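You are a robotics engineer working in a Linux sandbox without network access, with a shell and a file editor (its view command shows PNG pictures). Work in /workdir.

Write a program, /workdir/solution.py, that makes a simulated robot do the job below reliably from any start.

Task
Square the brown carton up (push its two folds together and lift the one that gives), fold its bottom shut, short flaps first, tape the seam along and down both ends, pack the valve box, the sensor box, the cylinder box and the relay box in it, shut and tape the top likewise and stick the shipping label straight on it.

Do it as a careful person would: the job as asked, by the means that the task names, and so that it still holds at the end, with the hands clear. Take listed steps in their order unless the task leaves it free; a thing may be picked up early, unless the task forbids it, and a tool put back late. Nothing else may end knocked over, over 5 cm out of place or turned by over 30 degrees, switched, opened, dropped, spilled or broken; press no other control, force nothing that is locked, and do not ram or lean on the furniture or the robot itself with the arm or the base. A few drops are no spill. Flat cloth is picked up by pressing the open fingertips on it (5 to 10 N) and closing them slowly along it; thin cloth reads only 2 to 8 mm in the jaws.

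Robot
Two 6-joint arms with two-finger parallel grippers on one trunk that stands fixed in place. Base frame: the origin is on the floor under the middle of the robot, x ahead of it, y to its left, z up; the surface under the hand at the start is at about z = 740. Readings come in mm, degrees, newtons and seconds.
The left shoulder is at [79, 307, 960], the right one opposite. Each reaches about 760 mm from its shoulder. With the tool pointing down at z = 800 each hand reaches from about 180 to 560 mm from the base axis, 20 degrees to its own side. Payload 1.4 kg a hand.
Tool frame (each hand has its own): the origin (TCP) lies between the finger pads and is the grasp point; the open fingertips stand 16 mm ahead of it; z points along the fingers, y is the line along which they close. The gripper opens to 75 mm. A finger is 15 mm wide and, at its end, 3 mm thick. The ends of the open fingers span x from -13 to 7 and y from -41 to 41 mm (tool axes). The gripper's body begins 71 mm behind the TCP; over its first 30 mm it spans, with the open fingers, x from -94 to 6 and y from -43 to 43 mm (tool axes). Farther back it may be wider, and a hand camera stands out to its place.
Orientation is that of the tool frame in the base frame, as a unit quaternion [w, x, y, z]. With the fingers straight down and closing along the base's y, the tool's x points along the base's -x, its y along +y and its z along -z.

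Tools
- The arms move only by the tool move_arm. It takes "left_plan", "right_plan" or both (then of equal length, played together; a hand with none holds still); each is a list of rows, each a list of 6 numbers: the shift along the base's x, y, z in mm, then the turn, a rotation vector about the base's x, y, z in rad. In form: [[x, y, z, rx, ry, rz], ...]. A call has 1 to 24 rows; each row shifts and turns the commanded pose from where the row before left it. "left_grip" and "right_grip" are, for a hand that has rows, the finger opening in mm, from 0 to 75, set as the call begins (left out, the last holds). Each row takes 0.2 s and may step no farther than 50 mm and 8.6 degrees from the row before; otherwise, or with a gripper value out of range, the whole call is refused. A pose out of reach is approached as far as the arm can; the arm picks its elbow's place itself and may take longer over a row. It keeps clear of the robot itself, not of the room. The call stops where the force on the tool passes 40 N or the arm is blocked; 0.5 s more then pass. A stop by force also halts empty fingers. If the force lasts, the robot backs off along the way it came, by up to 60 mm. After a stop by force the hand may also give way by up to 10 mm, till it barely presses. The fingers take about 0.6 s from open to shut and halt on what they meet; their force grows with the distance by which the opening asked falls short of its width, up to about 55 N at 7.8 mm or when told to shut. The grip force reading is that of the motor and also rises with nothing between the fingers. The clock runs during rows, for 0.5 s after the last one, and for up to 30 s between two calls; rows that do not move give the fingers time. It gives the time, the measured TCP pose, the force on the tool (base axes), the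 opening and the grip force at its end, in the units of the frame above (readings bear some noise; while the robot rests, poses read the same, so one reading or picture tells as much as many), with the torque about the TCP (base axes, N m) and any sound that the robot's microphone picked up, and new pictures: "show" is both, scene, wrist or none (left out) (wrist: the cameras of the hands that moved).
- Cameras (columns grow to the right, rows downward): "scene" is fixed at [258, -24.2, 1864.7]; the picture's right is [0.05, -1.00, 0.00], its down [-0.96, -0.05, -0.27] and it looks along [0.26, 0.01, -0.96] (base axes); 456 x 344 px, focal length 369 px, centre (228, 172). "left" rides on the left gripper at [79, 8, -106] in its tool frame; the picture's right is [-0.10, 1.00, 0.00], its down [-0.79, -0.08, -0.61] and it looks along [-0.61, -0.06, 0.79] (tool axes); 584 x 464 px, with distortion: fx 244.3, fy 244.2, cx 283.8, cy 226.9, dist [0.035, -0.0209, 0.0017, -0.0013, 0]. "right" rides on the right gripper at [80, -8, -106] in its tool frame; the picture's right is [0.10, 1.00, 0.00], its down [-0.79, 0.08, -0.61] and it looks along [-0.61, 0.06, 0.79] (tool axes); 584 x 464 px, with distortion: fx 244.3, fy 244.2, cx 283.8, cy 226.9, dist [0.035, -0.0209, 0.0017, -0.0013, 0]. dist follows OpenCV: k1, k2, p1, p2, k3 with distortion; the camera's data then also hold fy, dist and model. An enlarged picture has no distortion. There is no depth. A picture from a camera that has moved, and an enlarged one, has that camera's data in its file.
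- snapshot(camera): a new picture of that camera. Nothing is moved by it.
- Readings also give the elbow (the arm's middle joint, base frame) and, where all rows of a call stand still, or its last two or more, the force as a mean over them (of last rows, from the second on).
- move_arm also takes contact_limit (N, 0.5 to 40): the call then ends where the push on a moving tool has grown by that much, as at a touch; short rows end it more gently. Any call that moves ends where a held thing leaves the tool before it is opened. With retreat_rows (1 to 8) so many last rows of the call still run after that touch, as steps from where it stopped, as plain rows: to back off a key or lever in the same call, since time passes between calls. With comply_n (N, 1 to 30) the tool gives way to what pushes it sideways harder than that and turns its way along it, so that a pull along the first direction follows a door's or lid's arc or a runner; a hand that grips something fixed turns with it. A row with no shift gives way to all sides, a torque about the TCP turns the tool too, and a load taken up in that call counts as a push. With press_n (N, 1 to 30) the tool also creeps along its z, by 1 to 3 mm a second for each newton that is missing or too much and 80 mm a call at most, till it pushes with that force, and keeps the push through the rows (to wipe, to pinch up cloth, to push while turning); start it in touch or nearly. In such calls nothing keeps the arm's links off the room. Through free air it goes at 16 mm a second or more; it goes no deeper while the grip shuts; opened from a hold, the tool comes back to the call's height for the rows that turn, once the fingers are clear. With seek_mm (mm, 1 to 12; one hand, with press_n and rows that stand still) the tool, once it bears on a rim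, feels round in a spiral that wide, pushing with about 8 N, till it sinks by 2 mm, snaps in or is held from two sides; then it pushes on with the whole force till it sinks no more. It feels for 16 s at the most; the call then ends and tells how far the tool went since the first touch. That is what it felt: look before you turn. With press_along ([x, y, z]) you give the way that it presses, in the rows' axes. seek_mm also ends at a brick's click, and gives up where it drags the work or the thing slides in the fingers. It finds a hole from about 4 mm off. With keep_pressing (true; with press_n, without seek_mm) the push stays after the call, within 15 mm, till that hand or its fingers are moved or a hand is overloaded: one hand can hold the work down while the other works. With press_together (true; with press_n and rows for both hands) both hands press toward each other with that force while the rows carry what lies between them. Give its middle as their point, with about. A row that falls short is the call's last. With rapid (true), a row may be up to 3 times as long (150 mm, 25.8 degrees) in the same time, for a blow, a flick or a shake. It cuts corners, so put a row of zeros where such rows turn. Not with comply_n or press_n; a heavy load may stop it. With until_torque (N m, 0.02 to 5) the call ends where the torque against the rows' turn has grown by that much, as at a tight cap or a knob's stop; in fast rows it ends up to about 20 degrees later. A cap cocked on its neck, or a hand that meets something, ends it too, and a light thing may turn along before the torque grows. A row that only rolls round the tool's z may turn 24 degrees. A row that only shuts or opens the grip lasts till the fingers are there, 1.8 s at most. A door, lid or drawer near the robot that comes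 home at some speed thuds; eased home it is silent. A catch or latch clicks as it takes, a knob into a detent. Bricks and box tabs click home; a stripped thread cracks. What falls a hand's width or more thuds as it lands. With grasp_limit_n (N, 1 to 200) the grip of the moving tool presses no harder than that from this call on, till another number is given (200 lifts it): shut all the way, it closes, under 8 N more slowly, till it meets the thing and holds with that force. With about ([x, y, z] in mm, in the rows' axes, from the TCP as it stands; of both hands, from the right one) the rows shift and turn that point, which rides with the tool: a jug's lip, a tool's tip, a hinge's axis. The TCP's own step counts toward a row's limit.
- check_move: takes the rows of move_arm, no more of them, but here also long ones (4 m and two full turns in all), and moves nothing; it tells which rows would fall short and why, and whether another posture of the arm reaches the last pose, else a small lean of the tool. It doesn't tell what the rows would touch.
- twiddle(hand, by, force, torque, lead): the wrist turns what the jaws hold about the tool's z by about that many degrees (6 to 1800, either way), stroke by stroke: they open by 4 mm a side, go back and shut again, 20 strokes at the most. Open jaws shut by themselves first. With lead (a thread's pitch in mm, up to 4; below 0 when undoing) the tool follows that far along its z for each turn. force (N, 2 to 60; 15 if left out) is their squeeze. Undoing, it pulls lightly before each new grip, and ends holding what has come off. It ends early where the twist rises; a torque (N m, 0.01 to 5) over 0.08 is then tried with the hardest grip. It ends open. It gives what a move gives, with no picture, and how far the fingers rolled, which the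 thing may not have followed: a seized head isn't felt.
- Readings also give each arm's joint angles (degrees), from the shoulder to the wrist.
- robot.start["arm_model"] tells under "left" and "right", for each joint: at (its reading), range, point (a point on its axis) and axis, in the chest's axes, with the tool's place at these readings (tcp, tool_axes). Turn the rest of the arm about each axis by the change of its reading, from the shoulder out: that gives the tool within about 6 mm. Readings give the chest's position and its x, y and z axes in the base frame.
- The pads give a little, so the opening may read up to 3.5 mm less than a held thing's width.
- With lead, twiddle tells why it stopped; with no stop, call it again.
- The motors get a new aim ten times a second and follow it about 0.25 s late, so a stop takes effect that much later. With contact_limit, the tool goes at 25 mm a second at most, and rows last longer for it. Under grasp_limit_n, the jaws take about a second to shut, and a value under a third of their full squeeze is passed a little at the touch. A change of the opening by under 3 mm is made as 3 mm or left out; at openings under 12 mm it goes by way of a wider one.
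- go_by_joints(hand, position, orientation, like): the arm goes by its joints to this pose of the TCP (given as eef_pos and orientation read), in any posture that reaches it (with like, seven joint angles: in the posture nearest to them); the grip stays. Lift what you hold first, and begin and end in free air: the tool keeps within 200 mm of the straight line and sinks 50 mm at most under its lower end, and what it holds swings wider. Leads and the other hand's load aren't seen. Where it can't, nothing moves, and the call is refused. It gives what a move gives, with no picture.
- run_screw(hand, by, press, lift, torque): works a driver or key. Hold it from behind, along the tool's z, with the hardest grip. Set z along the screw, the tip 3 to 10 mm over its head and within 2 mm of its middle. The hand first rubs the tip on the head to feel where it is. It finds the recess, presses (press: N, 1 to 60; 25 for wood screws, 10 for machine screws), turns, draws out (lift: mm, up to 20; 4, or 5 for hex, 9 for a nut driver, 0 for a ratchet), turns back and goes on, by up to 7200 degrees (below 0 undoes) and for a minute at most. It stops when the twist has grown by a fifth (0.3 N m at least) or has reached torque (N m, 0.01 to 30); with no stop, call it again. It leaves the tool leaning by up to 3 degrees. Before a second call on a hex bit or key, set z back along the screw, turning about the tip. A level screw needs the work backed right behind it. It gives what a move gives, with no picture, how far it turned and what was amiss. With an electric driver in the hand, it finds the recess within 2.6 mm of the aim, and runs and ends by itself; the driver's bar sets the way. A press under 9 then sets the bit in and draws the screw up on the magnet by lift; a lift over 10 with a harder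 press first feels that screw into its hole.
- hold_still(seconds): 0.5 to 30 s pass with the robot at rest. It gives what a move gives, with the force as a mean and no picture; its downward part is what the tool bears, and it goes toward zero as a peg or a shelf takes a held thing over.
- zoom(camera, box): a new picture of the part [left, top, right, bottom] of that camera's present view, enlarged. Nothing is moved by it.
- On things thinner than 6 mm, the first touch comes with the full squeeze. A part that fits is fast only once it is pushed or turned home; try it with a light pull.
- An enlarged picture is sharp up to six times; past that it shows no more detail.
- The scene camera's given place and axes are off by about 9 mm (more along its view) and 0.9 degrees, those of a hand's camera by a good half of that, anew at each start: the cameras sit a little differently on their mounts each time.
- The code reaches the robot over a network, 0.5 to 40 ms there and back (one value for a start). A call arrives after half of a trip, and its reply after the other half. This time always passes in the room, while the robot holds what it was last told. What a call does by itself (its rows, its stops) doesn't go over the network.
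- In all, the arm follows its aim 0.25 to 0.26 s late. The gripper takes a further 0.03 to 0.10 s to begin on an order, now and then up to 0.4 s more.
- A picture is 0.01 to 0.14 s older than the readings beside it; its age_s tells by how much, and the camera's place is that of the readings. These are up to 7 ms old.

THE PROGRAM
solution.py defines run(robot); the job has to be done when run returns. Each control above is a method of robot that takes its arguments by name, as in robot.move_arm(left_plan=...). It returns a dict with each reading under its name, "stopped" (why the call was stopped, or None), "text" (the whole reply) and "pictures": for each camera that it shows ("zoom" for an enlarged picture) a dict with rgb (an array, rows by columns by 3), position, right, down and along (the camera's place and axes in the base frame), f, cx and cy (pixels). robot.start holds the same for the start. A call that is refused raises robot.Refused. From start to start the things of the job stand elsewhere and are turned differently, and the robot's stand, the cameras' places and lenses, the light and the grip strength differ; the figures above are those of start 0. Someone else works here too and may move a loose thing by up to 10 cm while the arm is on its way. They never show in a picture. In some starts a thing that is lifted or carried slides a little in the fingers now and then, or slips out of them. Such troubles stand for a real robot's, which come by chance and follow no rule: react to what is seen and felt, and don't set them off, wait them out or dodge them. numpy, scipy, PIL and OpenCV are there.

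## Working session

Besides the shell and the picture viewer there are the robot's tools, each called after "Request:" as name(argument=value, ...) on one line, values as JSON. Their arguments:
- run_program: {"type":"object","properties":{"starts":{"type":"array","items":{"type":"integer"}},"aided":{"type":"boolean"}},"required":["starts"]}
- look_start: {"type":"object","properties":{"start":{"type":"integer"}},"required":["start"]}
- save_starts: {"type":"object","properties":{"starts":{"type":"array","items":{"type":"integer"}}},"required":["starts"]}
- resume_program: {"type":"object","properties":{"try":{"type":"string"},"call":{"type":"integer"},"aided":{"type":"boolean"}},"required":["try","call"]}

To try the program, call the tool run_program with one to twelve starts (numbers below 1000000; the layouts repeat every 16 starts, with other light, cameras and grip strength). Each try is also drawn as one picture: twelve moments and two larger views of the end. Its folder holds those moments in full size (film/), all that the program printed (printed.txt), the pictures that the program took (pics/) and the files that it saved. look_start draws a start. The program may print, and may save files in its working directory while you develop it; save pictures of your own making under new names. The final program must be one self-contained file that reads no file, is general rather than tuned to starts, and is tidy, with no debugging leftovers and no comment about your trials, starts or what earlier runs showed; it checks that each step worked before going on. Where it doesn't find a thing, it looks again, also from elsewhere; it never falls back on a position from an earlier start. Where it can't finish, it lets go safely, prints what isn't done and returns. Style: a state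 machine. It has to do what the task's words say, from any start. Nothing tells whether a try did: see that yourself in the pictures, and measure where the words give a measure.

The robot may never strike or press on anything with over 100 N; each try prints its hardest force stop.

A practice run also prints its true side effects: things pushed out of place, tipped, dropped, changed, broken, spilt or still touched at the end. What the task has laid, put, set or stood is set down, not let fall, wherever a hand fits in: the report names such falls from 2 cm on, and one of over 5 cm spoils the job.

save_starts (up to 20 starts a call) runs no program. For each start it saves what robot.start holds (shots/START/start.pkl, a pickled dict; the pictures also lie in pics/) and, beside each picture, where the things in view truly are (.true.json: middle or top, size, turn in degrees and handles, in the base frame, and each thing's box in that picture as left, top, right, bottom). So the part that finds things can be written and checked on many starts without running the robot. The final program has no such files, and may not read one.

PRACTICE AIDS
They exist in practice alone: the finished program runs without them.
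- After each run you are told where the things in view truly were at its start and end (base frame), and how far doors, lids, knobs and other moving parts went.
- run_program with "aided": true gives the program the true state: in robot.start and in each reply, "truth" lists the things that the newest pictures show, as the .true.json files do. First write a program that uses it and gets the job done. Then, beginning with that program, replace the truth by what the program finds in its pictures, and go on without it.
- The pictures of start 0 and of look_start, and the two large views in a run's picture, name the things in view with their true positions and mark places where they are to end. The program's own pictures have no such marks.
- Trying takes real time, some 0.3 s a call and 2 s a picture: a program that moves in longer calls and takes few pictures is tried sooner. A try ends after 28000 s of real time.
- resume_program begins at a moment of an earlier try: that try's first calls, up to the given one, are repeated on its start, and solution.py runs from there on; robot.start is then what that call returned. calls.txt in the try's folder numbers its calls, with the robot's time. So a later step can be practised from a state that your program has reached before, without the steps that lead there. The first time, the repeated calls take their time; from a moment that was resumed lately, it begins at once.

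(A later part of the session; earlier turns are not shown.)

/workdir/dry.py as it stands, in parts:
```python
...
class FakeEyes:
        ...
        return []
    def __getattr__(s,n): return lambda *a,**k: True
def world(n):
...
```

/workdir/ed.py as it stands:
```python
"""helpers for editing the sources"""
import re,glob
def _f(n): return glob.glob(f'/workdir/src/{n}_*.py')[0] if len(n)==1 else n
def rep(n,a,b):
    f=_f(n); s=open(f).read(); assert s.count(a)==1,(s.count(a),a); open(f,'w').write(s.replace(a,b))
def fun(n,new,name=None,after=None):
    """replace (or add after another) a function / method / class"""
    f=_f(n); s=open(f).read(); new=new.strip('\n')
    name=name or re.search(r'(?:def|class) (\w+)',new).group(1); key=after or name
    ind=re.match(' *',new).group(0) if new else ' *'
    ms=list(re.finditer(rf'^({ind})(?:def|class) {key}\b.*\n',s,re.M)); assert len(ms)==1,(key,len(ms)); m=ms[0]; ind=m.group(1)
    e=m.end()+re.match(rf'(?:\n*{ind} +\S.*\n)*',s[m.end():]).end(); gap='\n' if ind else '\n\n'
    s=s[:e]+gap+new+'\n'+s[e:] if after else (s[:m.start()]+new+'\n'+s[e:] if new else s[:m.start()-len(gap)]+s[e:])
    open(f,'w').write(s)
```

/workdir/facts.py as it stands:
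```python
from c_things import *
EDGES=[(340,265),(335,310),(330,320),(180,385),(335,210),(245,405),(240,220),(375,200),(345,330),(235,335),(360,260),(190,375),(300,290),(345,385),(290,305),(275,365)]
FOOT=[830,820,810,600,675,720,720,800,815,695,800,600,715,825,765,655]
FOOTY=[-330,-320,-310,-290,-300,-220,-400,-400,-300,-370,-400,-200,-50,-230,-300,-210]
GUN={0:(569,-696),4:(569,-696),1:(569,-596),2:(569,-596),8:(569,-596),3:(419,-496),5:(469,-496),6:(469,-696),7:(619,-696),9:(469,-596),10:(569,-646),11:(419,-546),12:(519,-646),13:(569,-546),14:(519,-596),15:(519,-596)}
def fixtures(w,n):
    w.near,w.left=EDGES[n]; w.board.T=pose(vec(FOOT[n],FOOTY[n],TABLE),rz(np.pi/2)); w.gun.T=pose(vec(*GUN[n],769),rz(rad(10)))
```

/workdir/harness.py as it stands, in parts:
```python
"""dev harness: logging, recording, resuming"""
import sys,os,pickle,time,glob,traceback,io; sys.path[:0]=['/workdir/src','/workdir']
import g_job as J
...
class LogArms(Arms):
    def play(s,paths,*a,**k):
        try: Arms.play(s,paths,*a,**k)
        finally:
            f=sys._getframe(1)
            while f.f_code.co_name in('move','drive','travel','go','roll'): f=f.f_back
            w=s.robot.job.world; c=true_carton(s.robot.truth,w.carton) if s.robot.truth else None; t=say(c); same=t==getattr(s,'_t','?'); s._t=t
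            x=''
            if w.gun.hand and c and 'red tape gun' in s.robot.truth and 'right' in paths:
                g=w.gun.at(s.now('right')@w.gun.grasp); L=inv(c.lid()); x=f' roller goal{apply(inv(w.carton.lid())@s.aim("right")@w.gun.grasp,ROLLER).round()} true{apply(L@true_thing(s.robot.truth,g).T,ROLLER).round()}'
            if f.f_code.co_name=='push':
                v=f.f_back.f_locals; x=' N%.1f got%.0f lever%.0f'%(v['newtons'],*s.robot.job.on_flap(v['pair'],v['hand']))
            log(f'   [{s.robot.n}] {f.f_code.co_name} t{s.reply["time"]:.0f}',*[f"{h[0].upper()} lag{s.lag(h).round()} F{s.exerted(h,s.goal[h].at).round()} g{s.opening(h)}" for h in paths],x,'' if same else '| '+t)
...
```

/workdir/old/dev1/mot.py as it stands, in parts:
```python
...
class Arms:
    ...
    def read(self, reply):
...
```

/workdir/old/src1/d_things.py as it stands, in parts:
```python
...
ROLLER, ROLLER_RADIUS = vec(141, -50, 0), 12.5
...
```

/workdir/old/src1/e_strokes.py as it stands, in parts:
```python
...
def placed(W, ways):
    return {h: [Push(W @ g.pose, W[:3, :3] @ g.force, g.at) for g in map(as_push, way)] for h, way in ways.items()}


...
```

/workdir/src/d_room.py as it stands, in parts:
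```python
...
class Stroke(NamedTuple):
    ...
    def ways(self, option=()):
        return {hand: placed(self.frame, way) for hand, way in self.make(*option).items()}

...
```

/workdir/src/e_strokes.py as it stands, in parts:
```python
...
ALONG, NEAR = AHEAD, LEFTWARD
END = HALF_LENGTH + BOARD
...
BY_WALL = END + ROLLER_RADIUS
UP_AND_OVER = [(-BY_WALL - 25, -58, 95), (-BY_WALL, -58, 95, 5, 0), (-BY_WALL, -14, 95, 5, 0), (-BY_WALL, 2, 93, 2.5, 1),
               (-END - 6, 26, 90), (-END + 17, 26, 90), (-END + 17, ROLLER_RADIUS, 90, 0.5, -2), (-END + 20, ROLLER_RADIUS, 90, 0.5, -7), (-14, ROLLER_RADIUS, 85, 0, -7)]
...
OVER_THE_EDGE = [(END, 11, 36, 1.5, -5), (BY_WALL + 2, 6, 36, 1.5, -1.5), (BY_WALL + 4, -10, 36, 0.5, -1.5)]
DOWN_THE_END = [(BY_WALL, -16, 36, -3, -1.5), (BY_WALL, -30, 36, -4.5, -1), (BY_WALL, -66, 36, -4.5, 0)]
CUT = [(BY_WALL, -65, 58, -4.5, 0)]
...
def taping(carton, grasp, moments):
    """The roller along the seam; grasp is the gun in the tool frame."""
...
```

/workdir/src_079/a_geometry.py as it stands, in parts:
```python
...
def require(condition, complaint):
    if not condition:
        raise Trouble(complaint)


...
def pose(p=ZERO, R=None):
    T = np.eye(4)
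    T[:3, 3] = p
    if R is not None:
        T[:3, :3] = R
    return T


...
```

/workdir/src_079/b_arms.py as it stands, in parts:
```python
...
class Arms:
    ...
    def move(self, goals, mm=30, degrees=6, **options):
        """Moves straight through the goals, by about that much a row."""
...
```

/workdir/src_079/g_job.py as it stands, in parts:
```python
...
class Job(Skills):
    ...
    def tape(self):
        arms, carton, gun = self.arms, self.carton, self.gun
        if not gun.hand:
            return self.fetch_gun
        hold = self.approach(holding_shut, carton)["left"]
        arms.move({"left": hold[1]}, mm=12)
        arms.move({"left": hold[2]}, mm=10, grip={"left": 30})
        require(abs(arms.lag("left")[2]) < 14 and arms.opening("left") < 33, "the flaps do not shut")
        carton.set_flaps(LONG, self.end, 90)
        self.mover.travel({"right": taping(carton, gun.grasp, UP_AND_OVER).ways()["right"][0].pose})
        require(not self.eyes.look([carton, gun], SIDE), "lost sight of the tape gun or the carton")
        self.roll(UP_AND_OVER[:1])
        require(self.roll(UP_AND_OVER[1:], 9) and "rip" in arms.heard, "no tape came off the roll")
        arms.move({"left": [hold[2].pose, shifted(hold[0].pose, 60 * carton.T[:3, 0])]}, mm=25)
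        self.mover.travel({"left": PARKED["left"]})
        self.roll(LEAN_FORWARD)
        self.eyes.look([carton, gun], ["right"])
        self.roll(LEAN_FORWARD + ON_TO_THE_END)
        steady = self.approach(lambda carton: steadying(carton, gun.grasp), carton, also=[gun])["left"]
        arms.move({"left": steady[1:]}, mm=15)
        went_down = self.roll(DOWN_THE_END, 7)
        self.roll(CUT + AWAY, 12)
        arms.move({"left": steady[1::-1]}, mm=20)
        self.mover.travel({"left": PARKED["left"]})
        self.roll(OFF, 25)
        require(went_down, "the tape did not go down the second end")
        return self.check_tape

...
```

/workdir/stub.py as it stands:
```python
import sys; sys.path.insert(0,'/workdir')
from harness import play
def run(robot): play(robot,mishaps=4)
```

```bash
cd /workdir; cat > /tmp/e.py <<'E'
from ed import *
s=open('src/e_strokes.py').read()
a=s.index('UP_AND_OVER = '); b=s.index('DOWN_THE_END = ')
s=s[:a]+'''UP_AND_OVER = [(-BY_WALL - 25, -58, 95), (-BY_WALL, -58, 95, 5, 0), (-BY_WALL, -14, 95, 5, 0), (-BY_WALL, 2, 93, 2.5, 1), (-END - 6, 26, 90),
               (-END + 17, 26, 90), (-END + 17, ROLLER_RADIUS, 90, 0.5, -2), (-END + 20, ROLLER_RADIUS, 90, 0.5, -7)]
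TO_THE_MIDDLE = [(along, ROLLER_RADIUS, slope, 0, -7) for along, slope in ((-70, 88), (-42, 86), (-18, 85))]
LEAN_FORWARD = [(0, ROLLER_RADIUS, 36, 0, -7)]
ON_TO_THE_END = [(along, ROLLER_RADIUS, 36, 0, -7) for along in (25, 58, 90)]
OVER_THE_EDGE = [(END, 11, 36, 0, -5), (BY_WALL + 1, 5, 36, 0, -1.5), (BY_WALL + 2, -10, 36, 0, -1.5)]
'''+s[b:]
open('src/e_strokes.py','w').write(s)
fun('g','''
    def roll(self, moments, mm=12, trim=ZERO):
        """Drives the gun through these moments; tells whether its roller got there."""
        self.arms.move({"right": placed(pose(trim), taping(self.carton, self.gun.grasp, moments).ways()["right"])}, mm=mm, degrees=4)
        return norm(self.arms.lag("right") - trim) < 28

    def steer(self, moments):
        """Rolls along the seam, aiming off by what the soft arm falls short; gives that trim."""
        trim = ZERO
        for moment in moments:
            require(self.roll([moment], 10, trim), "the roller left the seam")
            trim = np.clip(0.3 * trim + 0.7 * self.arms.lag("right"), -12, 12) * (1, 1, 0)
        return trim
''')
rep('g','''        carton.taped |= {self.end}
''','''        self.steer(TO_THE_MIDDLE)
        carton.taped |= {self.end}
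''')
rep('g','''        self.roll(LEAN_FORWARD + ON_TO_THE_END)
''','''        trim = self.steer(ON_TO_THE_END)
''')
rep('g','''        self.roll(OVER_THE_EDGE, 7)
        for _ in range(3):
            if arms.lag("right")[2] < -8:  # the roller still sits on the edge
                carton.T = carton.T @ pose(6 * ALONG)
                self.roll(OVER_THE_EDGE[-1:], 7)
''','''        self.roll(OVER_THE_EDGE, 7, trim)
        for farther in (6, 12, 18):
            if arms.lag("right")[2] < -8:  # the roller still sits on the edge
                self.roll(OVER_THE_EDGE[1:], 7, trim + farther * carton.T[:3, 0])
''')
rep('harness.py',"in('move','drive','travel','go','roll')","in('move','drive','travel','go','roll','steer')")
E
./py /tmp/e.py
cat > build.py <<'E'
"""joins the sources into one file: build.py [name]"""
import glob,re,sys
parts=[re.sub(r'^from [a-z]_\w+ import \*\n','',open(f).read()).strip('\n') for f in sorted(glob.glob('/workdir/src/?_*.py'))]
s='\n\n\n'.join(parts)+'\n'
s=re.sub(r'^ +self\.(tally|score) = .*\n','',s,flags=re.M)
s,n=re.subn(r'    def exerted\(.*\n(?:        .*\n)+\n','',s); assert n==1
open('/workdir/'+(sys.argv[1] if len(sys.argv)>1 else 'solution.py'),'w').write(s); compile(s,'s','exec'); print(s.count('\n'),'lines')
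E
./py build.py final.py; cp stub.py solution.py; sed -i 's/def __getattr__(s,n): return lambda \*a,\*\*k: True/def __getattr__(s,n): return lambda *a,**k: True/' dry.py; tail -8 dry.py
```

```text
2333 lines
    return j
if __name__=='__main__':
    ns=[int(a) for a in sys.argv[1:]] or range(16)
    if len(ns)==1: go(ns[0],True)
    else:
        import multiprocessing as mp
        def f(n): go(n)
        with mp.get_context('fork').Pool(2) as p: p.map(f,ns,1)
```

```bash
cd /workdir; time ./py dry.py 2>&1 | cut -c1-200
```

```text
1 f(450,-70,92) o(450,-70,92) s(430,-130,118) t(450,-150,128) p(440,-230,112) pack -5 gun -2/-1 sim 640 calls 225 pics 213 cpu 8 slide
0 f(450,-70,92) o(450,-70,92) s(430,-130,118) t(450,-150,128) p(440,-230,112) pack -5 gun -2/-1 sim 659 calls 234 pics 215 cpu 9 slide
2 f(450,-70,92) o(450,-70,92) s(430,-130,118) t(450,-150,128) p(440,-230,112) pack -5 gun -2/-1 sim 627 calls 216 pics 211 cpu 10 slide
4 f(375,-170,92) o(375,-170,92) s(420,-170,118) t(430,-170,128) p(430,-230,112) pack -5 gun -2/-1 sim 615 calls 225 pics 213 cpu 10 slide
3 f(450,-30,76) o(450,-70,92) s(430,-130,118) t(430,-150,128) p(440,-230,112) pack -5 gun -2/-1 sim 619 calls 208 pics 209 cpu 19 slide
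6 f(375,-110,92) o(375,-110,92) s(410,-150,118) t(430,-190,128) p(440,-230,112) pack -5 gun -2/-1 sim 631 calls 234 pics 215 cpu 10 slide
5 f(435,-50,84) o(450,-70,92) s(430,-130,118) t(450,-150,128) p(440,-230,112) pack -5 gun -2/-1 sim 625 calls 216 pics 211 cpu 18 slide
7 f(450,-130,92) o(450,-130,92) s(460,-130,118) t(460,-150,128) p(460,-230,112) pack -5 gun -2/-1 sim 604 calls 217 pics 211 cpu 8 slide
8 f(450,-70,92) o(450,-70,92) s(430,-130,118) t(450,-150,128) p(440,-230,112) pack -5 gun -2/-1 sim 653 calls 234 pics 215 cpu 9 slide
9 f(435,-70,92) o(435,-70,92) s(430,-130,118) t(450,-150,128) p(440,-230,112) pack -5 gun -2/-1 sim 650 calls 234 pics 215 cpu 10 slide
10 f(450,-70,92) o(450,-70,92) s(450,-130,118) t(450,-150,128) p(450,-230,112) pack -5 gun -2/-1 sim 657 calls 234 pics 215 cpu 10 slide
11 f(390,-90,84) o(405,-130,100) s(430,-130,118) t(430,-150,128) p(440,-230,112) pack -5 gun -2/-1 sim 601 calls 216 pics 211 cpu 23 slide
12 f(375,-190,92) o(375,-190,92) s(410,-170,118) t(430,-190,128) p(440,-230,120) pack -5 gun -2/-1 sim 616 calls 225 pics 213 cpu 21 slide
13 f(450,-70,92) o(450,-70,92) s(430,-130,118) t(450,-150,128) p(440,-230,112) pack -5 gun -2/-1 sim 639 calls 225 pics 213 cpu 9 slide
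14 f(435,-70,92) o(435,-70,92) s(430,-130,118) t(450,-150,128) p(440,-230,112) pack -5 gun -2/-1 sim 626 calls 216 pics 211 cpu 8 slide
15 f(450,-70,92) o(450,-70,92) s(430,-130,118) t(450,-150,128) p(440,-230,112) pack -5 gun -2/-1 sim 641 calls 225 pics 213 cpu 10 slide
real	1m50.142s
user	3m10.511s
sys	0m0.659s
```

Request:
run_program(starts=[0,4,5,6,7,8,10,11], aided=true)

```text
start 0: the program ran to its end; ended at 852 s after 580 calls; force stops 0; side effects: pk label is still touched; picture: runs/084_start0/film.png
truly, at the start (base frame, mm): brown carton middle [520.0, -255.0, 742.0], turned -90.0 degrees; valve box middle [570.0, -93.0, 758.0], turned -175.0 degrees; brown carton inside top [475.0, -255.0, 818.0], turned -90.0 degrees; sensor box middle [627.0, 161.0, 754.0], turned 123.0 degrees; cylinder box middle [505.0, 33.0, 756.0], turned 67.0 degrees; relay box middle [389.0, 53.0, 757.0], turned -84.0 degrees; shipping label middle [665.0, -40.0, 815.0], turned -90.0 degrees; brown carton left bottom flap middle [435.0, -220.0, 748.0], turned to 0.0 degrees (shut 90.0, open 0.0); brown carton front bottom flap middle [431.0, -255.0, 742.0], turned to 0.0 degrees (shut 90.0, open 0.0); brown carton left wall middle [520.0, -220.0, 748.0], turned to 2.0 degrees (shut 90.0, open 0.0); brown carton back bottom flap middle [431.0, -405.0, 751.0], turned to 0.0 degrees (shut 90.0, open 0.0); brown carton back wall middle [520.0, -405.0, 751.0], turned to 178.0 degrees (shut 90.0, open 0.0); brown carton left top flap middle [605.0, -220.0, 748.0], turned to 0.0 degrees (shut 90.0, open 0.0); brown carton front top flap middle [609.0, -255.0, 742.0], turned to 0.0 degrees (shut 90.0, open 0.0); brown carton back top flap middle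 [609.0, -405.0, 751.0], turned to 0.0 degrees (shut 90.0, open 0.0)
truly, at the end (base frame, mm): brown carton middle [506.0, -109.0, 792.0], turned -55.0 degrees; shipping label middle [595.0, 19.0, 992.0], turned -92.0 degrees; brown carton front top flap middle [475.0, -131.0, 843.0], turned to 90.5 degrees (shut 90.0, open 0.0); brown carton left top flap middle [403.0, -95.0, 832.0], turned to 100.4 degrees (shut 90.0, open 0.0); label feeder middle [696.0, -40.0, 777.0], turned -90.0 degrees; brown carton left wall middle [380.0, -65.0, 792.0], turned to 87.4 degrees (shut 90.0, open 0.0); brown carton back top flap middle [416.0, -181.0, 843.0], turned to 90.4 degrees (shut 90.0, open 0.0); brown carton right top flap middle [487.0, -217.0, 832.0], turned to 100.6 degrees (shut 90.0, open 0.0); brown carton right wall middle [510.0, -247.0, 792.0], turned to 87.4 degrees (shut 90.0, open 0.0); brown carton back wall middle [384.0, -203.0, 792.0], turned to 92.6 degrees (shut 90.0, open 0.0)
truly, parts that move: brown carton left bottom flap turns from 90 (shut) to 0 (open) degrees: 0 at the start, 0 to 172 on the way, 89.7 at the end; brown carton front bottom flap turns from 90 (shut) to 0 (open) degrees: 0 at the start, -1.5 to 90.6 on the way, 90 at the end; brown carton left wall turns from 90 (shut) to 0 (open) degrees: 2 at the start, 2 to 135 on the way, 87.4 at the end; brown carton back bottom flap turns from 90 (shut) to 0 (open) degrees: 0 at the start, -10.8 to 90.8 on the way, 90 at the end; brown carton back wall turns from 90 (shut) to 0 (open) degrees: 178 at the start, 45 to 178 on the way, 92.6 at the end; brown carton left top flap turns from 90 (shut) to 0 (open) degrees: 0 at the start, 0 to 172 on the way, 100.4 at the end; brown carton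 front top flap turns from 90 (shut) to 0 (open) degrees: 0 at the start, -1.5 to 90.6 on the way, 90.5 at the end; brown carton back top flap turns from 90 (shut) to 0 (open) degrees: 0 at the start, -0.7 to 90.6 on the way, 90.4 at the end
stick_label: no clear way to lay the label
stick_label: no clear way to lay the label
stick_label: no clear way to lay the label
stick_label: no clear way to lay the label

start 4: the program ran to its end; ended at 901 s after 171 calls; force stops 0; side effects: none; picture: runs/084_start4/film.png
truly, at the start (base frame, mm): brown carton middle [497.0, -312.0, 742.0], turned -100.0 degrees; valve box middle [637.0, 125.0, 758.0], turned -9.0 degrees; brown carton inside top [453.0, -304.0, 818.0], turned -100.0 degrees; sensor box middle [434.0, -104.0, 754.0], turned 175.0 degrees; cylinder box middle [419.0, 43.0, 756.0], turned 44.0 degrees; relay box middle [402.0, 166.0, 757.0], turned -60.0 degrees; shipping label middle [535.0, -37.0, 815.0], turned -102.0 degrees; brown carton left bottom flap middle [419.0, -263.0, 748.0], turned to 0.0 degrees (shut 90.0, open 0.0); brown carton front bottom flap middle [409.0, -297.0, 742.0], turned to 0.0 degrees (shut 90.0, open 0.0); brown carton left wall middle [503.0, -278.0, 748.0], turned to 2.0 degrees (shut 90.0, open 0.0); brown carton back bottom flap middle [383.0, -444.0, 751.0], turned to 0.0 degrees (shut 90.0, open 0.0); brown carton back wall middle [470.0, -460.0, 751.0], turned to 178.0 degrees (shut 90.0, open 0.0); brown carton left top flap middle [586.0, -293.0, 748.0], turned to 0.0 degrees (shut 90.0, open 0.0); brown carton front top flap middle [584.0, -328.0, 742.0], turned to 0.0 degrees (shut 90.0, open 0.0); label feeder middle [565.0,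 -43.0, 777.0], turned -102.0 degrees; red scrap tray middle [570.0, 650.0, 752.0], turned -90.0 degrees
truly, at the end (base frame, mm): brown carton middle [440.0, 29.0, 902.0], turned -63.0 degrees; valve box middle [637.0, 125.0, 758.0], turned -9.0 degrees; brown carton inside top [498.0, 83.0, 941.0], turned -63.0 degrees; sensor box middle [476.0, 34.0, 754.0], turned 96.0 degrees; cylinder box middle [465.0, 127.0, 756.0], turned -153.0 degrees; relay box middle [402.0, 166.0, 757.0], turned -60.0 degrees; shipping label middle [539.0, -37.0, 828.0], turned -102.0 degrees; brown carton left bottom flap middle [444.0, 188.0, 922.0], turned to -1.5 degrees (shut 90.0, open 0.0); brown carton left wall middle [463.0, 151.0, 848.0], turned to 89.9 degrees (shut 90.0, open 0.0); brown carton front bottom flap middle [420.0, 67.0, 980.0], turned to 0.6 degrees (shut 90.0, open 0.0); brown carton back bottom flap middle [558.0, 138.0, 980.0], turned to -1.4 degrees (shut 90.0, open 0.0); brown carton left top flap middle [482.0, 114.0, 774.0], turned to 0.9 degrees (shut 90.0, open 0.0); brown carton back wall middle [576.0, 99.0, 902.0], turned to 90.1 degrees (shut 90.0, open 0.0); red scrap tray middle [570.0, 650.0, 752.0], turned -90.0 degrees
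truly, parts that move: brown carton left bottom flap turns from 90 (shut) to 0 (open) degrees: 0 at the start, -1.5 to 0 on the way, -1.5 at the end; brown carton front bottom flap turns from 90 (shut) to 0 (open) degrees: 0 at the start, 0 to 0.6 on the way, 0.6 at the end; brown carton left wall turns from 90 (shut) to 0 (open) degrees: 2 at the start, 2 to 135 on the way, 89.9 at the end; brown carton back bottom flap turns from 90 (shut) to 0 (open) degrees: 0 at the start, -11.5 to 0 on the way, -1.4 at the end; brown carton back wall turns from 90 (shut) to 0 (open) degrees: 178 at the start, 45 to 178 on the way, 90.1 at the end; brown carton left top flap turns from 90 (shut) to 0 (open) degrees: 0 at the start, -1.4 to 3.5 on the way, 0.9 at the end; brown carton front top flap turns from 90 (shut) to 0 (open) degrees: 0 at the start, 0 to 0.9 on the way, 0.9 at the end; brown carton back top flap turns from 90 (shut) to 0 (open) degrees: 0 at the start, -1.4 to 0 on the way, -0.4 at the end
stand: cannot find the carton
stand: cannot find the carton
stand: cannot find the carton
stand: cannot find the carton
stand: cannot find the carton
not done: bottom shut, bottom taped, boxes packed, top shut, top taped, tape gun put back, label stuck on

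start 5: the program ran to its end; ended at 341 s after 237 calls; force stops 0; side effects: none; picture: runs/084_start5/film.png
truly, at the start (base frame, mm): brown carton middle [420.0, -105.0, 742.0], turned -90.0 degrees; valve box middle [462.0, 112.0, 758.0], turned 30.0 degrees; brown carton inside top [375.0, -105.0, 818.0], turned -90.0 degrees; sensor box middle [295.0, 196.0, 754.0], turned 174.0 degrees; cylinder box middle [303.0, 260.0, 756.0], turned 0.0 degrees; relay box middle [389.0, 335.0, 757.0], turned -121.0 degrees; shipping label middle [565.0, 110.0, 815.0], turned -90.0 degrees; brown carton left bottom flap middle [335.0, -70.0, 748.0], turned to 0.0 degrees (shut 90.0, open 0.0); brown carton front bottom flap middle [331.0, -105.0, 742.0], turned to 0.0 degrees (shut 90.0, open 0.0); brown carton left wall middle [420.0, -70.0, 748.0], turned to 2.0 degrees (shut 90.0, open 0.0); brown carton back bottom flap middle [331.0, -255.0, 751.0], turned to 0.0 degrees (shut 90.0, open 0.0); brown carton left top flap middle [505.0, -70.0, 748.0], turned to 0.0 degrees (shut 90.0, open 0.0); brown carton front top flap middle [509.0, -105.0, 742.0], turned to 0.0 degrees (shut 90.0, open 0.0); brown carton back wall middle [420.0, -255.0, 751.0], turned to 178.0 degrees (shut 90.0, open 0.0); label feeder middle [596.0, 110.0, 777.0], turned -90.0 degrees; brown carton back top flap middle [509.0, -255.0, 751.0], turned to 0.0 degrees (shut 90.0, open 0.0)
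truly, at the end (base frame, mm): brown carton middle [399.0, -185.0, 866.0], turned -48.0 degrees; valve box middle [380.0, 144.0, 758.0], turned -152.0 degrees; brown carton inside top [455.0, -133.0, 911.0], turned -48.0 degrees; sensor box middle [295.0, 196.0, 754.0], turned 174.0 degrees; cylinder box middle [303.0, 260.0, 756.0], turned 0.0 degrees; relay box middle [389.0, 335.0, 757.0], turned -121.0 degrees; shipping label middle [565.0, 110.0, 815.0], turned -90.0 degrees; red tape gun middle [474.0, -495.0, 769.0], turned 29.0 degrees
truly, parts that move: brown carton left bottom flap turns from 90 (shut) to 0 (open) degrees: 0 at the start, 0 to 172 on the way, 98.2 at the end; brown carton front bottom flap turns from 90 (shut) to 0 (open) degrees: 0 at the start, -1.5 to 90.5 on the way, 90.4 at the end; brown carton left wall turns from 90 (shut) to 0 (open) degrees: 2 at the start, 2 to 135 on the way, 87.4 at the end; brown carton back bottom flap turns from 90 (shut) to 0 (open) degrees: 0 at the start, -10.6 to 90.5 on the way, 90.4 at the end; brown carton left top flap turns from 90 (shut) to 0 (open) degrees: 0 at the start, 0 to 1.4 on the way, 1.1 at the end; brown carton front top flap turns from 90 (shut) to 0 (open) degrees: 0 at the start, 0 to 2 on the way, 1.5 at the end; brown carton back wall turns from 90 (shut) to 0 (open) degrees: 178 at the start, 45 to 178 on the way, 92.6 at the end; brown carton back top flap turns from 90 (shut) to 0 (open) degrees: 0 at the start, 0 to 6.9 on the way, 0.6 at the end
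fold_long_flaps: a flap did not fold
check_tape: no clear way to look at an end
check_tape: no clear way to look at an end
check_tape: no clear way to look at an end

start 6: the program ran to its end; ended at 31 s after 17 calls; force stops 0; side effects: none; picture: runs/084_start6/film.png
truly, at the start (base frame, mm): brown carton middle [420.0, -305.0, 742.0], turned -90.0 degrees; valve box middle [594.0, 38.0, 758.0], turned -134.0 degrees; brown carton inside top [375.0, -305.0, 818.0], turned -90.0 degrees; sensor box middle [478.0, -114.0, 754.0], turned 33.0 degrees; cylinder box middle [332.0, 37.0, 756.0], turned -138.0 degrees; relay box middle [344.0, -75.0, 757.0], turned -103.0 degrees; shipping label middle [565.0, -90.0, 815.0], turned -90.0 degrees; brown carton left bottom flap middle [335.0, -270.0, 748.0], turned to 0.0 degrees (shut 90.0, open 0.0); brown carton front bottom flap middle [331.0, -305.0, 742.0], turned to 0.0 degrees (shut 90.0, open 0.0); brown carton left wall middle [420.0, -270.0, 748.0], turned to 2.0 degrees (shut 90.0, open 0.0); brown carton back bottom flap middle [331.0, -455.0, 751.0], turned to 0.0 degrees (shut 90.0, open 0.0); brown carton back wall middle [420.0, -455.0, 751.0], turned to 178.0 degrees (shut 90.0, open 0.0); brown carton left top flap middle [505.0, -270.0, 748.0], turned to 0.0 degrees (shut 90.0, open 0.0); brown carton front top flap middle [509.0, -305.0, 742.0], turned to 0.0 degrees (shut 90.0, open 0.0); brown carton back top flap middle [509.0, -455.0, 751.0], turned to 0.0 degrees (shut 90.0, open 0.0); red scrap tray middle [470.0, 650.0, 752.0], turned -90.0 degrees
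truly, at the end (base frame, mm): brown carton middle [420.0, -305.0, 742.0], turned -90.0 degrees; valve box middle [594.0, 38.0, 758.0], turned -134.0 degrees; brown carton inside top [375.0, -305.0, 818.0], turned -90.0 degrees; sensor box middle [478.0, -114.0, 754.0], turned 33.0 degrees; cylinder box middle [332.0, 37.0, 756.0], turned -138.0 degrees; relay box middle [344.0, -75.0, 757.0], turned -103.0 degrees; shipping label middle [565.0, -90.0, 815.0], turned -90.0 degrees; brown carton right bottom flap middle [335.0, -490.0, 744.0], turned to -0.0 degrees (shut 90.0, open 0.0); brown carton back bottom flap middle [331.0, -455.0, 751.0], turned to 0.0 degrees (shut 90.0, open 0.0); brown carton back wall middle [420.0, -455.0, 751.0], turned to 178.0 degrees (shut 90.0, open 0.0); red scrap tray middle [470.0, 650.0, 752.0], turned -90.0 degrees; brown carton front bottom flap middle [331.0, -305.0, 742.0], turned to 0.0 degrees (shut 90.0, open 0.0); red tape gun middle [469.0, -696.0, 769.0], turned 10.0 degrees; brown carton left bottom flap middle [335.0, -270.0, 748.0], turned to 0.0 degrees (shut 90.0, open 0.0)
truly, parts that move: brown carton left bottom flap turns from 90 (shut) to 0 (open) degrees: 0 at the start, 0 to 0 on the way, 0 at the end; brown carton front bottom flap turns from 90 (shut) to 0 (open) degrees: 0 at the start, 0 to 0 on the way, 0 at the end; brown carton left wall turns from 90 (shut) to 0 (open) degrees: 2 at the start, 2 to 2 on the way, 2 at the end; brown carton back bottom flap turns from 90 (shut) to 0 (open) degrees: 0 at the start, 0 to 0 on the way, 0 at the end; brown carton back wall turns from 90 (shut) to 0 (open) degrees: 178 at the start, 178 to 178 on the way, 178 at the end; brown carton left top flap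 turns from 90 (shut) to 0 (open) degrees: 0 at the start, 0 to 0 on the way, 0 at the end; brown carton front top flap turns from 90 (shut) to 0 (open) degrees: 0 at the start, 0 to 0 on the way, 0 at the end; brown carton back top flap turns from 90 (shut) to 0 (open) degrees: 0 at the start, 0 to 0 on the way, 0 at the end
survey: no room to tape the carton
survey: cannot find the back of the table
survey: cannot find the back of the table
survey: cannot find the back of the table

start 7: the program ran to its end; ended at 343 s after 244 calls; force stops 0; side effects: none; picture: runs/084_start7/film.png
truly, at the start (base frame, mm): brown carton middle [547.0, -290.0, 742.0], turned -105.0 degrees; valve box middle [527.0, 158.0, 758.0], turned -95.0 degrees; brown carton inside top [504.0, -278.0, 818.0], turned -105.0 degrees; sensor box middle [637.0, -102.0, 754.0], turned 167.0 degrees; cylinder box middle [498.0, 29.0, 756.0], turned 55.0 degrees; relay box middle [664.0, 148.0, 757.0], turned 91.0 degrees; shipping label middle [740.0, -58.0, 815.0], turned -75.0 degrees; brown carton front bottom flap middle [461.0, -266.0, 742.0], turned to 0.0 degrees (shut 90.0, open 0.0); brown carton back bottom flap middle [421.0, -411.0, 751.0], turned to 0.0 degrees (shut 90.0, open 0.0); brown carton left bottom flap middle [474.0, -234.0, 748.0], turned to 0.0 degrees (shut 90.0, open 0.0); brown carton back wall middle [507.0, -434.0, 751.0], turned to 178.0 degrees (shut 90.0, open 0.0); brown carton left wall middle [556.0, -256.0, 748.0], turned to 2.0 degrees (shut 90.0, open 0.0); brown carton front top flap middle [632.0, -314.0, 742.0], turned to 0.0 degrees (shut 90.0, open 0.0); brown carton left top flap middle [638.0, -279.0, 748.0],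 turned to 0.0 degrees (shut 90.0, open 0.0); brown carton back top flap middle [592.0, -458.0, 751.0], turned to 0.0 degrees (shut 90.0, open 0.0)
truly, at the end (base frame, mm): brown carton middle [459.0, -208.0, 866.0], turned -28.0 degrees; valve box middle [527.0, 158.0, 758.0], turned -95.0 degrees; brown carton inside top [495.0, -140.0, 911.0], turned -28.0 degrees; sensor box middle [638.0, -97.0, 754.0], turned 161.0 degrees; cylinder box middle [429.0, 142.0, 756.0], turned 30.0 degrees; relay box middle [664.0, 148.0, 757.0], turned 91.0 degrees; shipping label middle [740.0, -58.0, 815.0], turned -75.0 degrees; red tape gun middle [459.0, -554.0, 769.0], turned 29.0 degrees
truly, parts that move: brown carton front bottom flap turns from 90 (shut) to 0 (open) degrees: 0 at the start, -3.2 to 90.6 on the way, 90.5 at the end; brown carton back bottom flap turns from 90 (shut) to 0 (open) degrees: 0 at the start, -9.5 to 90.5 on the way, 90.4 at the end; brown carton left bottom flap turns from 90 (shut) to 0 (open) degrees: 0 at the start, 0 to 172 on the way, 99.1 at the end; brown carton back wall turns from 90 (shut) to 0 (open) degrees: 178 at the start, 49.2 to 178 on the way, 92.6 at the end; brown carton left wall turns from 90 (shut) to 0 (open) degrees: 2 at the start, 2 to 130.8 on the way, 87.4 at the end; brown carton front top flap turns from 90 (shut) to 0 (open) degrees: 0 at the start, -0.5 to 2.4 on the way, 1.5 at the end; brown carton left top flap turns from 90 (shut) to 0 (open) degrees: 0 at the start, 0 to 3.1 on the way, 1.2 at the end; brown carton back top flap turns from 90 (shut) to 0 (open) degrees: 0 at the start, -1.3 to 7.3 on the way, -1.3 at the end
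check_tape: no clear way to look at an end
check_tape: no clear way to look at an end
check_tape: no clear way to look at an end
check_tape: no clear way to look at an end

start 8: the program ran to its end; ended at 482 s after 322 calls; force stops 0; side effects: none; picture: runs/084_start8/film.png
truly, at the start (base frame, mm): brown carton middle [520.0, -205.0, 742.0], turned -90.0 degrees; valve box middle [675.0, 183.0, 758.0], turned -8.0 degrees; brown carton inside top [475.0, -205.0, 818.0], turned -90.0 degrees; sensor box middle [573.0, -12.0, 754.0], turned -66.0 degrees; cylinder box middle [459.0, 126.0, 756.0], turned 84.0 degrees; relay box middle [384.0, -9.0, 757.0], turned -151.0 degrees; shipping label middle [665.0, 10.0, 815.0], turned -90.0 degrees; brown carton left bottom flap middle [435.0, -170.0, 748.0], turned to 0.0 degrees (shut 90.0, open 0.0); brown carton front bottom flap middle [431.0, -205.0, 742.0], turned to 0.0 degrees (shut 90.0, open 0.0); brown carton left wall middle [520.0, -170.0, 748.0], turned to 2.0 degrees (shut 90.0, open 0.0); brown carton back bottom flap middle [431.0, -355.0, 751.0], turned to 0.0 degrees (shut 90.0, open 0.0); brown carton back wall middle [520.0, -355.0, 751.0], turned to 178.0 degrees (shut 90.0, open 0.0); brown carton left top flap middle [605.0, -170.0, 748.0], turned to 0.0 degrees (shut 90.0, open 0.0); brown carton front top flap middle [609.0, -205.0, 742.0], turned to 0.0 degrees (shut 90.0, open 0.0); brown carton back top flap middle [609.0, -355.0, 751.0], turned to 0.0 degrees (shut 90.0, open 0.0); label feeder middle [696.0, 10.0, 777.0], turned -90.0 degrees
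truly, at the end (base frame, mm): brown carton middle [395.0, -196.0, 866.0], turned -48.0 degrees; valve box middle [675.0, 183.0, 758.0], turned -8.0 degrees; brown carton inside top [452.0, -145.0, 911.0], turned -48.0 degrees; sensor box middle [489.0, 157.0, 754.0], turned -92.0 degrees; cylinder box middle [379.0, 139.0, 756.0], turned 179.0 degrees; relay box middle [381.0, 205.0, 757.0], turned 60.0 degrees; shipping label middle [665.0, 10.0, 815.0], turned -90.0 degrees
truly, parts that move: brown carton left bottom flap turns from 90 (shut) to 0 (open) degrees: 0 at the start, 0 to 172 on the way, 99 at the end; brown carton front bottom flap turns from 90 (shut) to 0 (open) degrees: 0 at the start, -1.5 to 90.6 on the way, 90.5 at the end; brown carton left wall turns from 90 (shut) to 0 (open) degrees: 2 at the start, 2 to 135 on the way, 87.4 at the end; brown carton back bottom flap turns from 90 (shut) to 0 (open) degrees: 0 at the start, -10.2 to 90.6 on the way, 90.4 at the end; brown carton back wall turns from 90 (shut) to 0 (open) degrees: 178 at the start, 45 to 178 on the way, 92.6 at the end; brown carton left top flap turns from 90 (shut) to 0 (open) degrees: 0 at the start, 0 to 3 on the way, 1.1 at the end; brown carton front top flap turns from 90 (shut) to 0 (open) degrees: 0 at the start, 0 to 2.6 on the way, 1.3 at the end; brown carton back top flap turns from 90 (shut) to 0 (open) degrees: 0 at the start, -0.5 to 5.7 on the way, 0.3 at the end
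check_tape: no clear way to look at an end
check_tape: no clear way to look at an end
check_tape: no clear way to look at an end
check_tape: no clear way to look at an end

start 10: the program ran to its end; ended at 552 s after 350 calls; force stops 0; side effects: none; picture: runs/084_start10/film.png
truly, at the start (base frame, mm): brown carton middle [560.0, -212.0, 742.0], turned -106.0 degrees; valve box middle [432.0, 139.0, 758.0], turned -137.0 degrees; brown carton inside top [517.0, -200.0, 818.0], turned -106.0 degrees; sensor box middle [579.0, 6.0, 754.0], turned 105.0 degrees; cylinder box middle [382.0, -46.0, 756.0], turned -121.0 degrees; relay box middle [477.0, 41.0, 757.0], turned 133.0 degrees; shipping label middle [712.0, -17.0, 815.0], turned -110.0 degrees; brown carton back bottom flap middle [432.0, -331.0, 751.0], turned to 0.0 degrees (shut 90.0, open 0.0); brown carton front bottom flap middle [474.0, -187.0, 742.0], turned to 0.0 degrees (shut 90.0, open 0.0); brown carton left bottom flap middle [488.0, -155.0, 748.0], turned to 0.0 degrees (shut 90.0, open 0.0); brown carton back wall middle [518.0, -356.0, 751.0], turned to 178.0 degrees (shut 90.0, open 0.0); brown carton left wall middle [569.0, -179.0, 748.0], turned to 2.0 degrees (shut 90.0, open 0.0); brown carton back top flap middle [603.0, -381.0, 751.0], turned to 0.0 degrees (shut 90.0, open 0.0); brown carton front top flap middle [645.0, -237.0, 742.0], turned to 0.0 degrees (shut 90.0, open 0.0); brown carton left top flap middle [651.0, -202.0, 748.0], turned to 0.0 degrees (shut 90.0, open 0.0)
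truly, at the end (base frame, mm): brown carton middle [389.0, -199.0, 866.0], turned -49.0 degrees; valve box middle [432.0, 139.0, 758.0], turned -137.0 degrees; brown carton inside top [447.0, -149.0, 911.0], turned -49.0 degrees; sensor box middle [579.0, 6.0, 754.0], turned 105.0 degrees; cylinder box middle [379.0, 205.0, 756.0], turned 29.0 degrees; relay box middle [529.0, 117.0, 757.0], turned 150.0 degrees; shipping label middle [712.0, -17.0, 815.0], turned -110.0 degrees
truly, parts that move: brown carton back bottom flap turns from 90 (shut) to 0 (open) degrees: 0 at the start, -10.8 to 90.5 on the way, 90.4 at the end; brown carton front bottom flap turns from 90 (shut) to 0 (open) degrees: 0 at the start, -2.4 to 90.5 on the way, 90.5 at the end; brown carton left bottom flap turns from 90 (shut) to 0 (open) degrees: 0 at the start, 0 to 172 on the way, 98.2 at the end; brown carton back wall turns from 90 (shut) to 0 (open) degrees: 178 at the start, 47.1 to 178 on the way, 92.5 at the end; brown carton left wall turns from 90 (shut) to 0 (open) degrees: 2 at the start, 2 to 132.9 on the way, 87.5 at the end; brown carton back top flap turns from 90 (shut) to 0 (open) degrees: 0 at the start, -0.6 to 7.8 on the way, 0 at the end; brown carton front top flap turns from 90 (shut) to 0 (open) degrees: 0 at the start, -0.4 to 2.2 on the way, 0.8 at the end; brown carton left top flap turns from 90 (shut) to 0 (open) degrees: 0 at the start, 0 to 3.3 on the way, 1 at the end
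check_tape: no clear way to look at an end
check_tape: no clear way to look at an end
check_tape: no clear way to look at an end
check_tape: no clear way to look at an end

start 11: the program ran to its end; ended at 900 s after 578 calls; force stops 0; side effects: none; picture: runs/084_start11/film.png
truly, at the start (base frame, mm): brown carton middle [431.0, -118.0, 742.0], turned -95.0 degrees; valve box middle [247.0, -40.0, 758.0], turned -88.0 degrees; brown carton inside top [387.0, -114.0, 818.0], turned -95.0 degrees; sensor box middle [334.0, 163.0, 754.0], turned -155.0 degrees; cylinder box middle [325.0, 285.0, 756.0], turned -54.0 degrees; relay box middle [586.0, 253.0, 757.0], turned -60.0 degrees; shipping label middle [450.0, 108.0, 815.0], turned -115.0 degrees; brown carton front bottom flap middle [343.0, -110.0, 742.0], turned to 0.0 degrees (shut 90.0, open 0.0); brown carton left bottom flap middle [350.0, -75.0, 748.0], turned to 0.0 degrees (shut 90.0, open 0.0); brown carton back bottom flap middle [329.0, -259.0, 751.0], turned to 0.0 degrees (shut 90.0, open 0.0); brown carton left wall middle [435.0, -83.0, 748.0], turned to 2.0 degrees (shut 90.0, open 0.0); label feeder middle [478.0, 95.0, 777.0], turned -115.0 degrees; brown carton back wall middle [417.0, -267.0, 751.0], turned to 178.0 degrees (shut 90.0, open 0.0); brown carton left top flap middle [519.0, -91.0, 748.0], turned to 0.0 degrees (shut 90.0, open 0.0); brown carton front top flap middle [520.0, -127.0, 742.0], turned to 0.0 degrees (shut 90.0, open 0.0); brown carton back top flap middle [505.0, -276.0, 751.0], turned to 0.0 degrees (shut 90.0, open 0.0)
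truly, at the end (base frame, mm): brown carton middle [511.0, -105.0, 792.0], turned -56.0 degrees; shipping label middle [412.0, -177.0, 845.0], turned -148.0 degrees; red tape gun middle [417.0, -545.0, 769.0], turned 16.0 degrees; label feeder middle [478.0, 95.0, 777.0], turned -116.0 degrees
truly, parts that move: brown carton front bottom flap turns from 90 (shut) to 0 (open) degrees: 0 at the start, -0.5 to 90.5 on the way, 90 at the end; brown carton left bottom flap turns from 90 (shut) to 0 (open) degrees: 0 at the start, 0 to 172 on the way, 89.7 at the end; brown carton back bottom flap turns from 90 (shut) to 0 (open) degrees: 0 at the start, -11.5 to 90.6 on the way, 90 at the end; brown carton left wall turns from 90 (shut) to 0 (open) degrees: 2 at the start, 2 to 135 on the way, 87.4 at the end; brown carton back wall turns from 90 (shut) to 0 (open) degrees: 178 at the start, 45 to 178 on the way, 92.6 at the end; brown carton left top flap turns from 90 (shut) to 0 (open) degrees: 0 at the start, 0 to 172 on the way, 98.7 at the end; brown carton front top flap turns from 90 (shut) to 0 (open) degrees: 0 at the start, -0.5 to 90.5 on the way, 90.5 at the end; brown carton back top flap turns from 90 (shut) to 0 (open) degrees: 0 at the start, -0.2 to 90.6 on the way, 90.4 at the end
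slide: the valve box is not where it was
fold_long_flaps: a flap did not fold
fetch_gun: the arm was stopped (stopped in row 4 (right hand): the held thing left the tool; the commanded pose is now the measured one)
all done
```

```bash
cd /workdir; W=210 ./ctx 084_start4 22 3 1; echo; W=250 ./ctx 084_start0 10 1 1
```

```text
 [69] find t174 L lag[-3 0 0] F[-1 0 1] g74.9 
 search carton 0.30 None
 reconsider carton 0.37 (491,15,867) y168 roll-180 sq92 lb2 -> (491,15,867) y168 roll180 sq92 lb2 
 refuted carton 162/454 valve box 0/52 sensor box 0/24 cylinder box 0/33
 search carton 0.30 None
 search valve box 0.25 None
 search sensor box -0.07 None
 search cylinder box 0.23 None
 refuted feeder 49/260
 search feeder 0.14 None
 [72] look l cpu30.0 carton (491,16,867) y168 roll180 sq92 lb2 MISSING err [-17.3 -48.1 -35.4] [18.1 23.7 49.6] 0/0;
 [73] find t208 L lag[1 0 1] F[0 0 2] g74.9 R lag[3 1 5] F[0 0 2] g74.4 
 search carton 0.24 None
 reconsider carton 0.39 same 
 refuted carton 152/387
 search carton 0.24 None
 refuted feeder 31/171 valve box 0/104 sensor box 16/72 cylinder box 0/91
 search feeder 0.12 None
 search valve box 0.18 None
 search sensor box 0.07 None
 search cylinder box 0.33 None
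 [76] look r cpu39.0 carton (487,24,867) y168 roll180 sq92 lb2 MISSING err [-20.9 -40.2 -35.4] [18.1 23.7 49.6] 0/0;
!! stand: cannot find the carton
 [77] back_off t240 L lag[2 0 0] F[0 0 1] g74.9 R lag[1 -1 1] F[0 0 0] g74.4 
 search carton 0.24 None
 reconsider carton 0.42 (485,29,866) y168 roll-180 sq92 lb2 -> (485,29,867) y168 roll180 sq92 lb2 

 reconsider feeder 0.68 same 
 [527] look l cpu1.2 feeder (701,-41,778) y0 err [5 -1.4 0.5] [-0.1 -0.2 0.1] 151/223;
 [528] peel_label t809 L lag[-1 -1 -1] F[0 0 0] g30.0 
 [529] grip t810 L lag[-2 0 -4] F[-1 0 0] g0.2 
 [530] peel_label t812 L lag[1 0 7] F[-3 2 1] g0.2 
== [530] stick_label t812 wall738 pics131
 reconsider label 0.57 same 
 refuted tape gun 0/24
 search tape gun 0.02 None
 [533] look l cpu3.8 label (650,-26,854) y2 err [11.1 -1.6 -8.2] [0 0 3.8] 44/78;
!! stick_label: no clear way to lay the label
 [534] back_off t818 L lag[0 -1 1] F[1 -1 0] g0.2 R lag[0 0 0] F[0 0 0] g74.9 | (445,-156,792) y125 roll0 sq87 lb98 rb93 fb90 bb91 lt100 rt101 ft90 bt90
```

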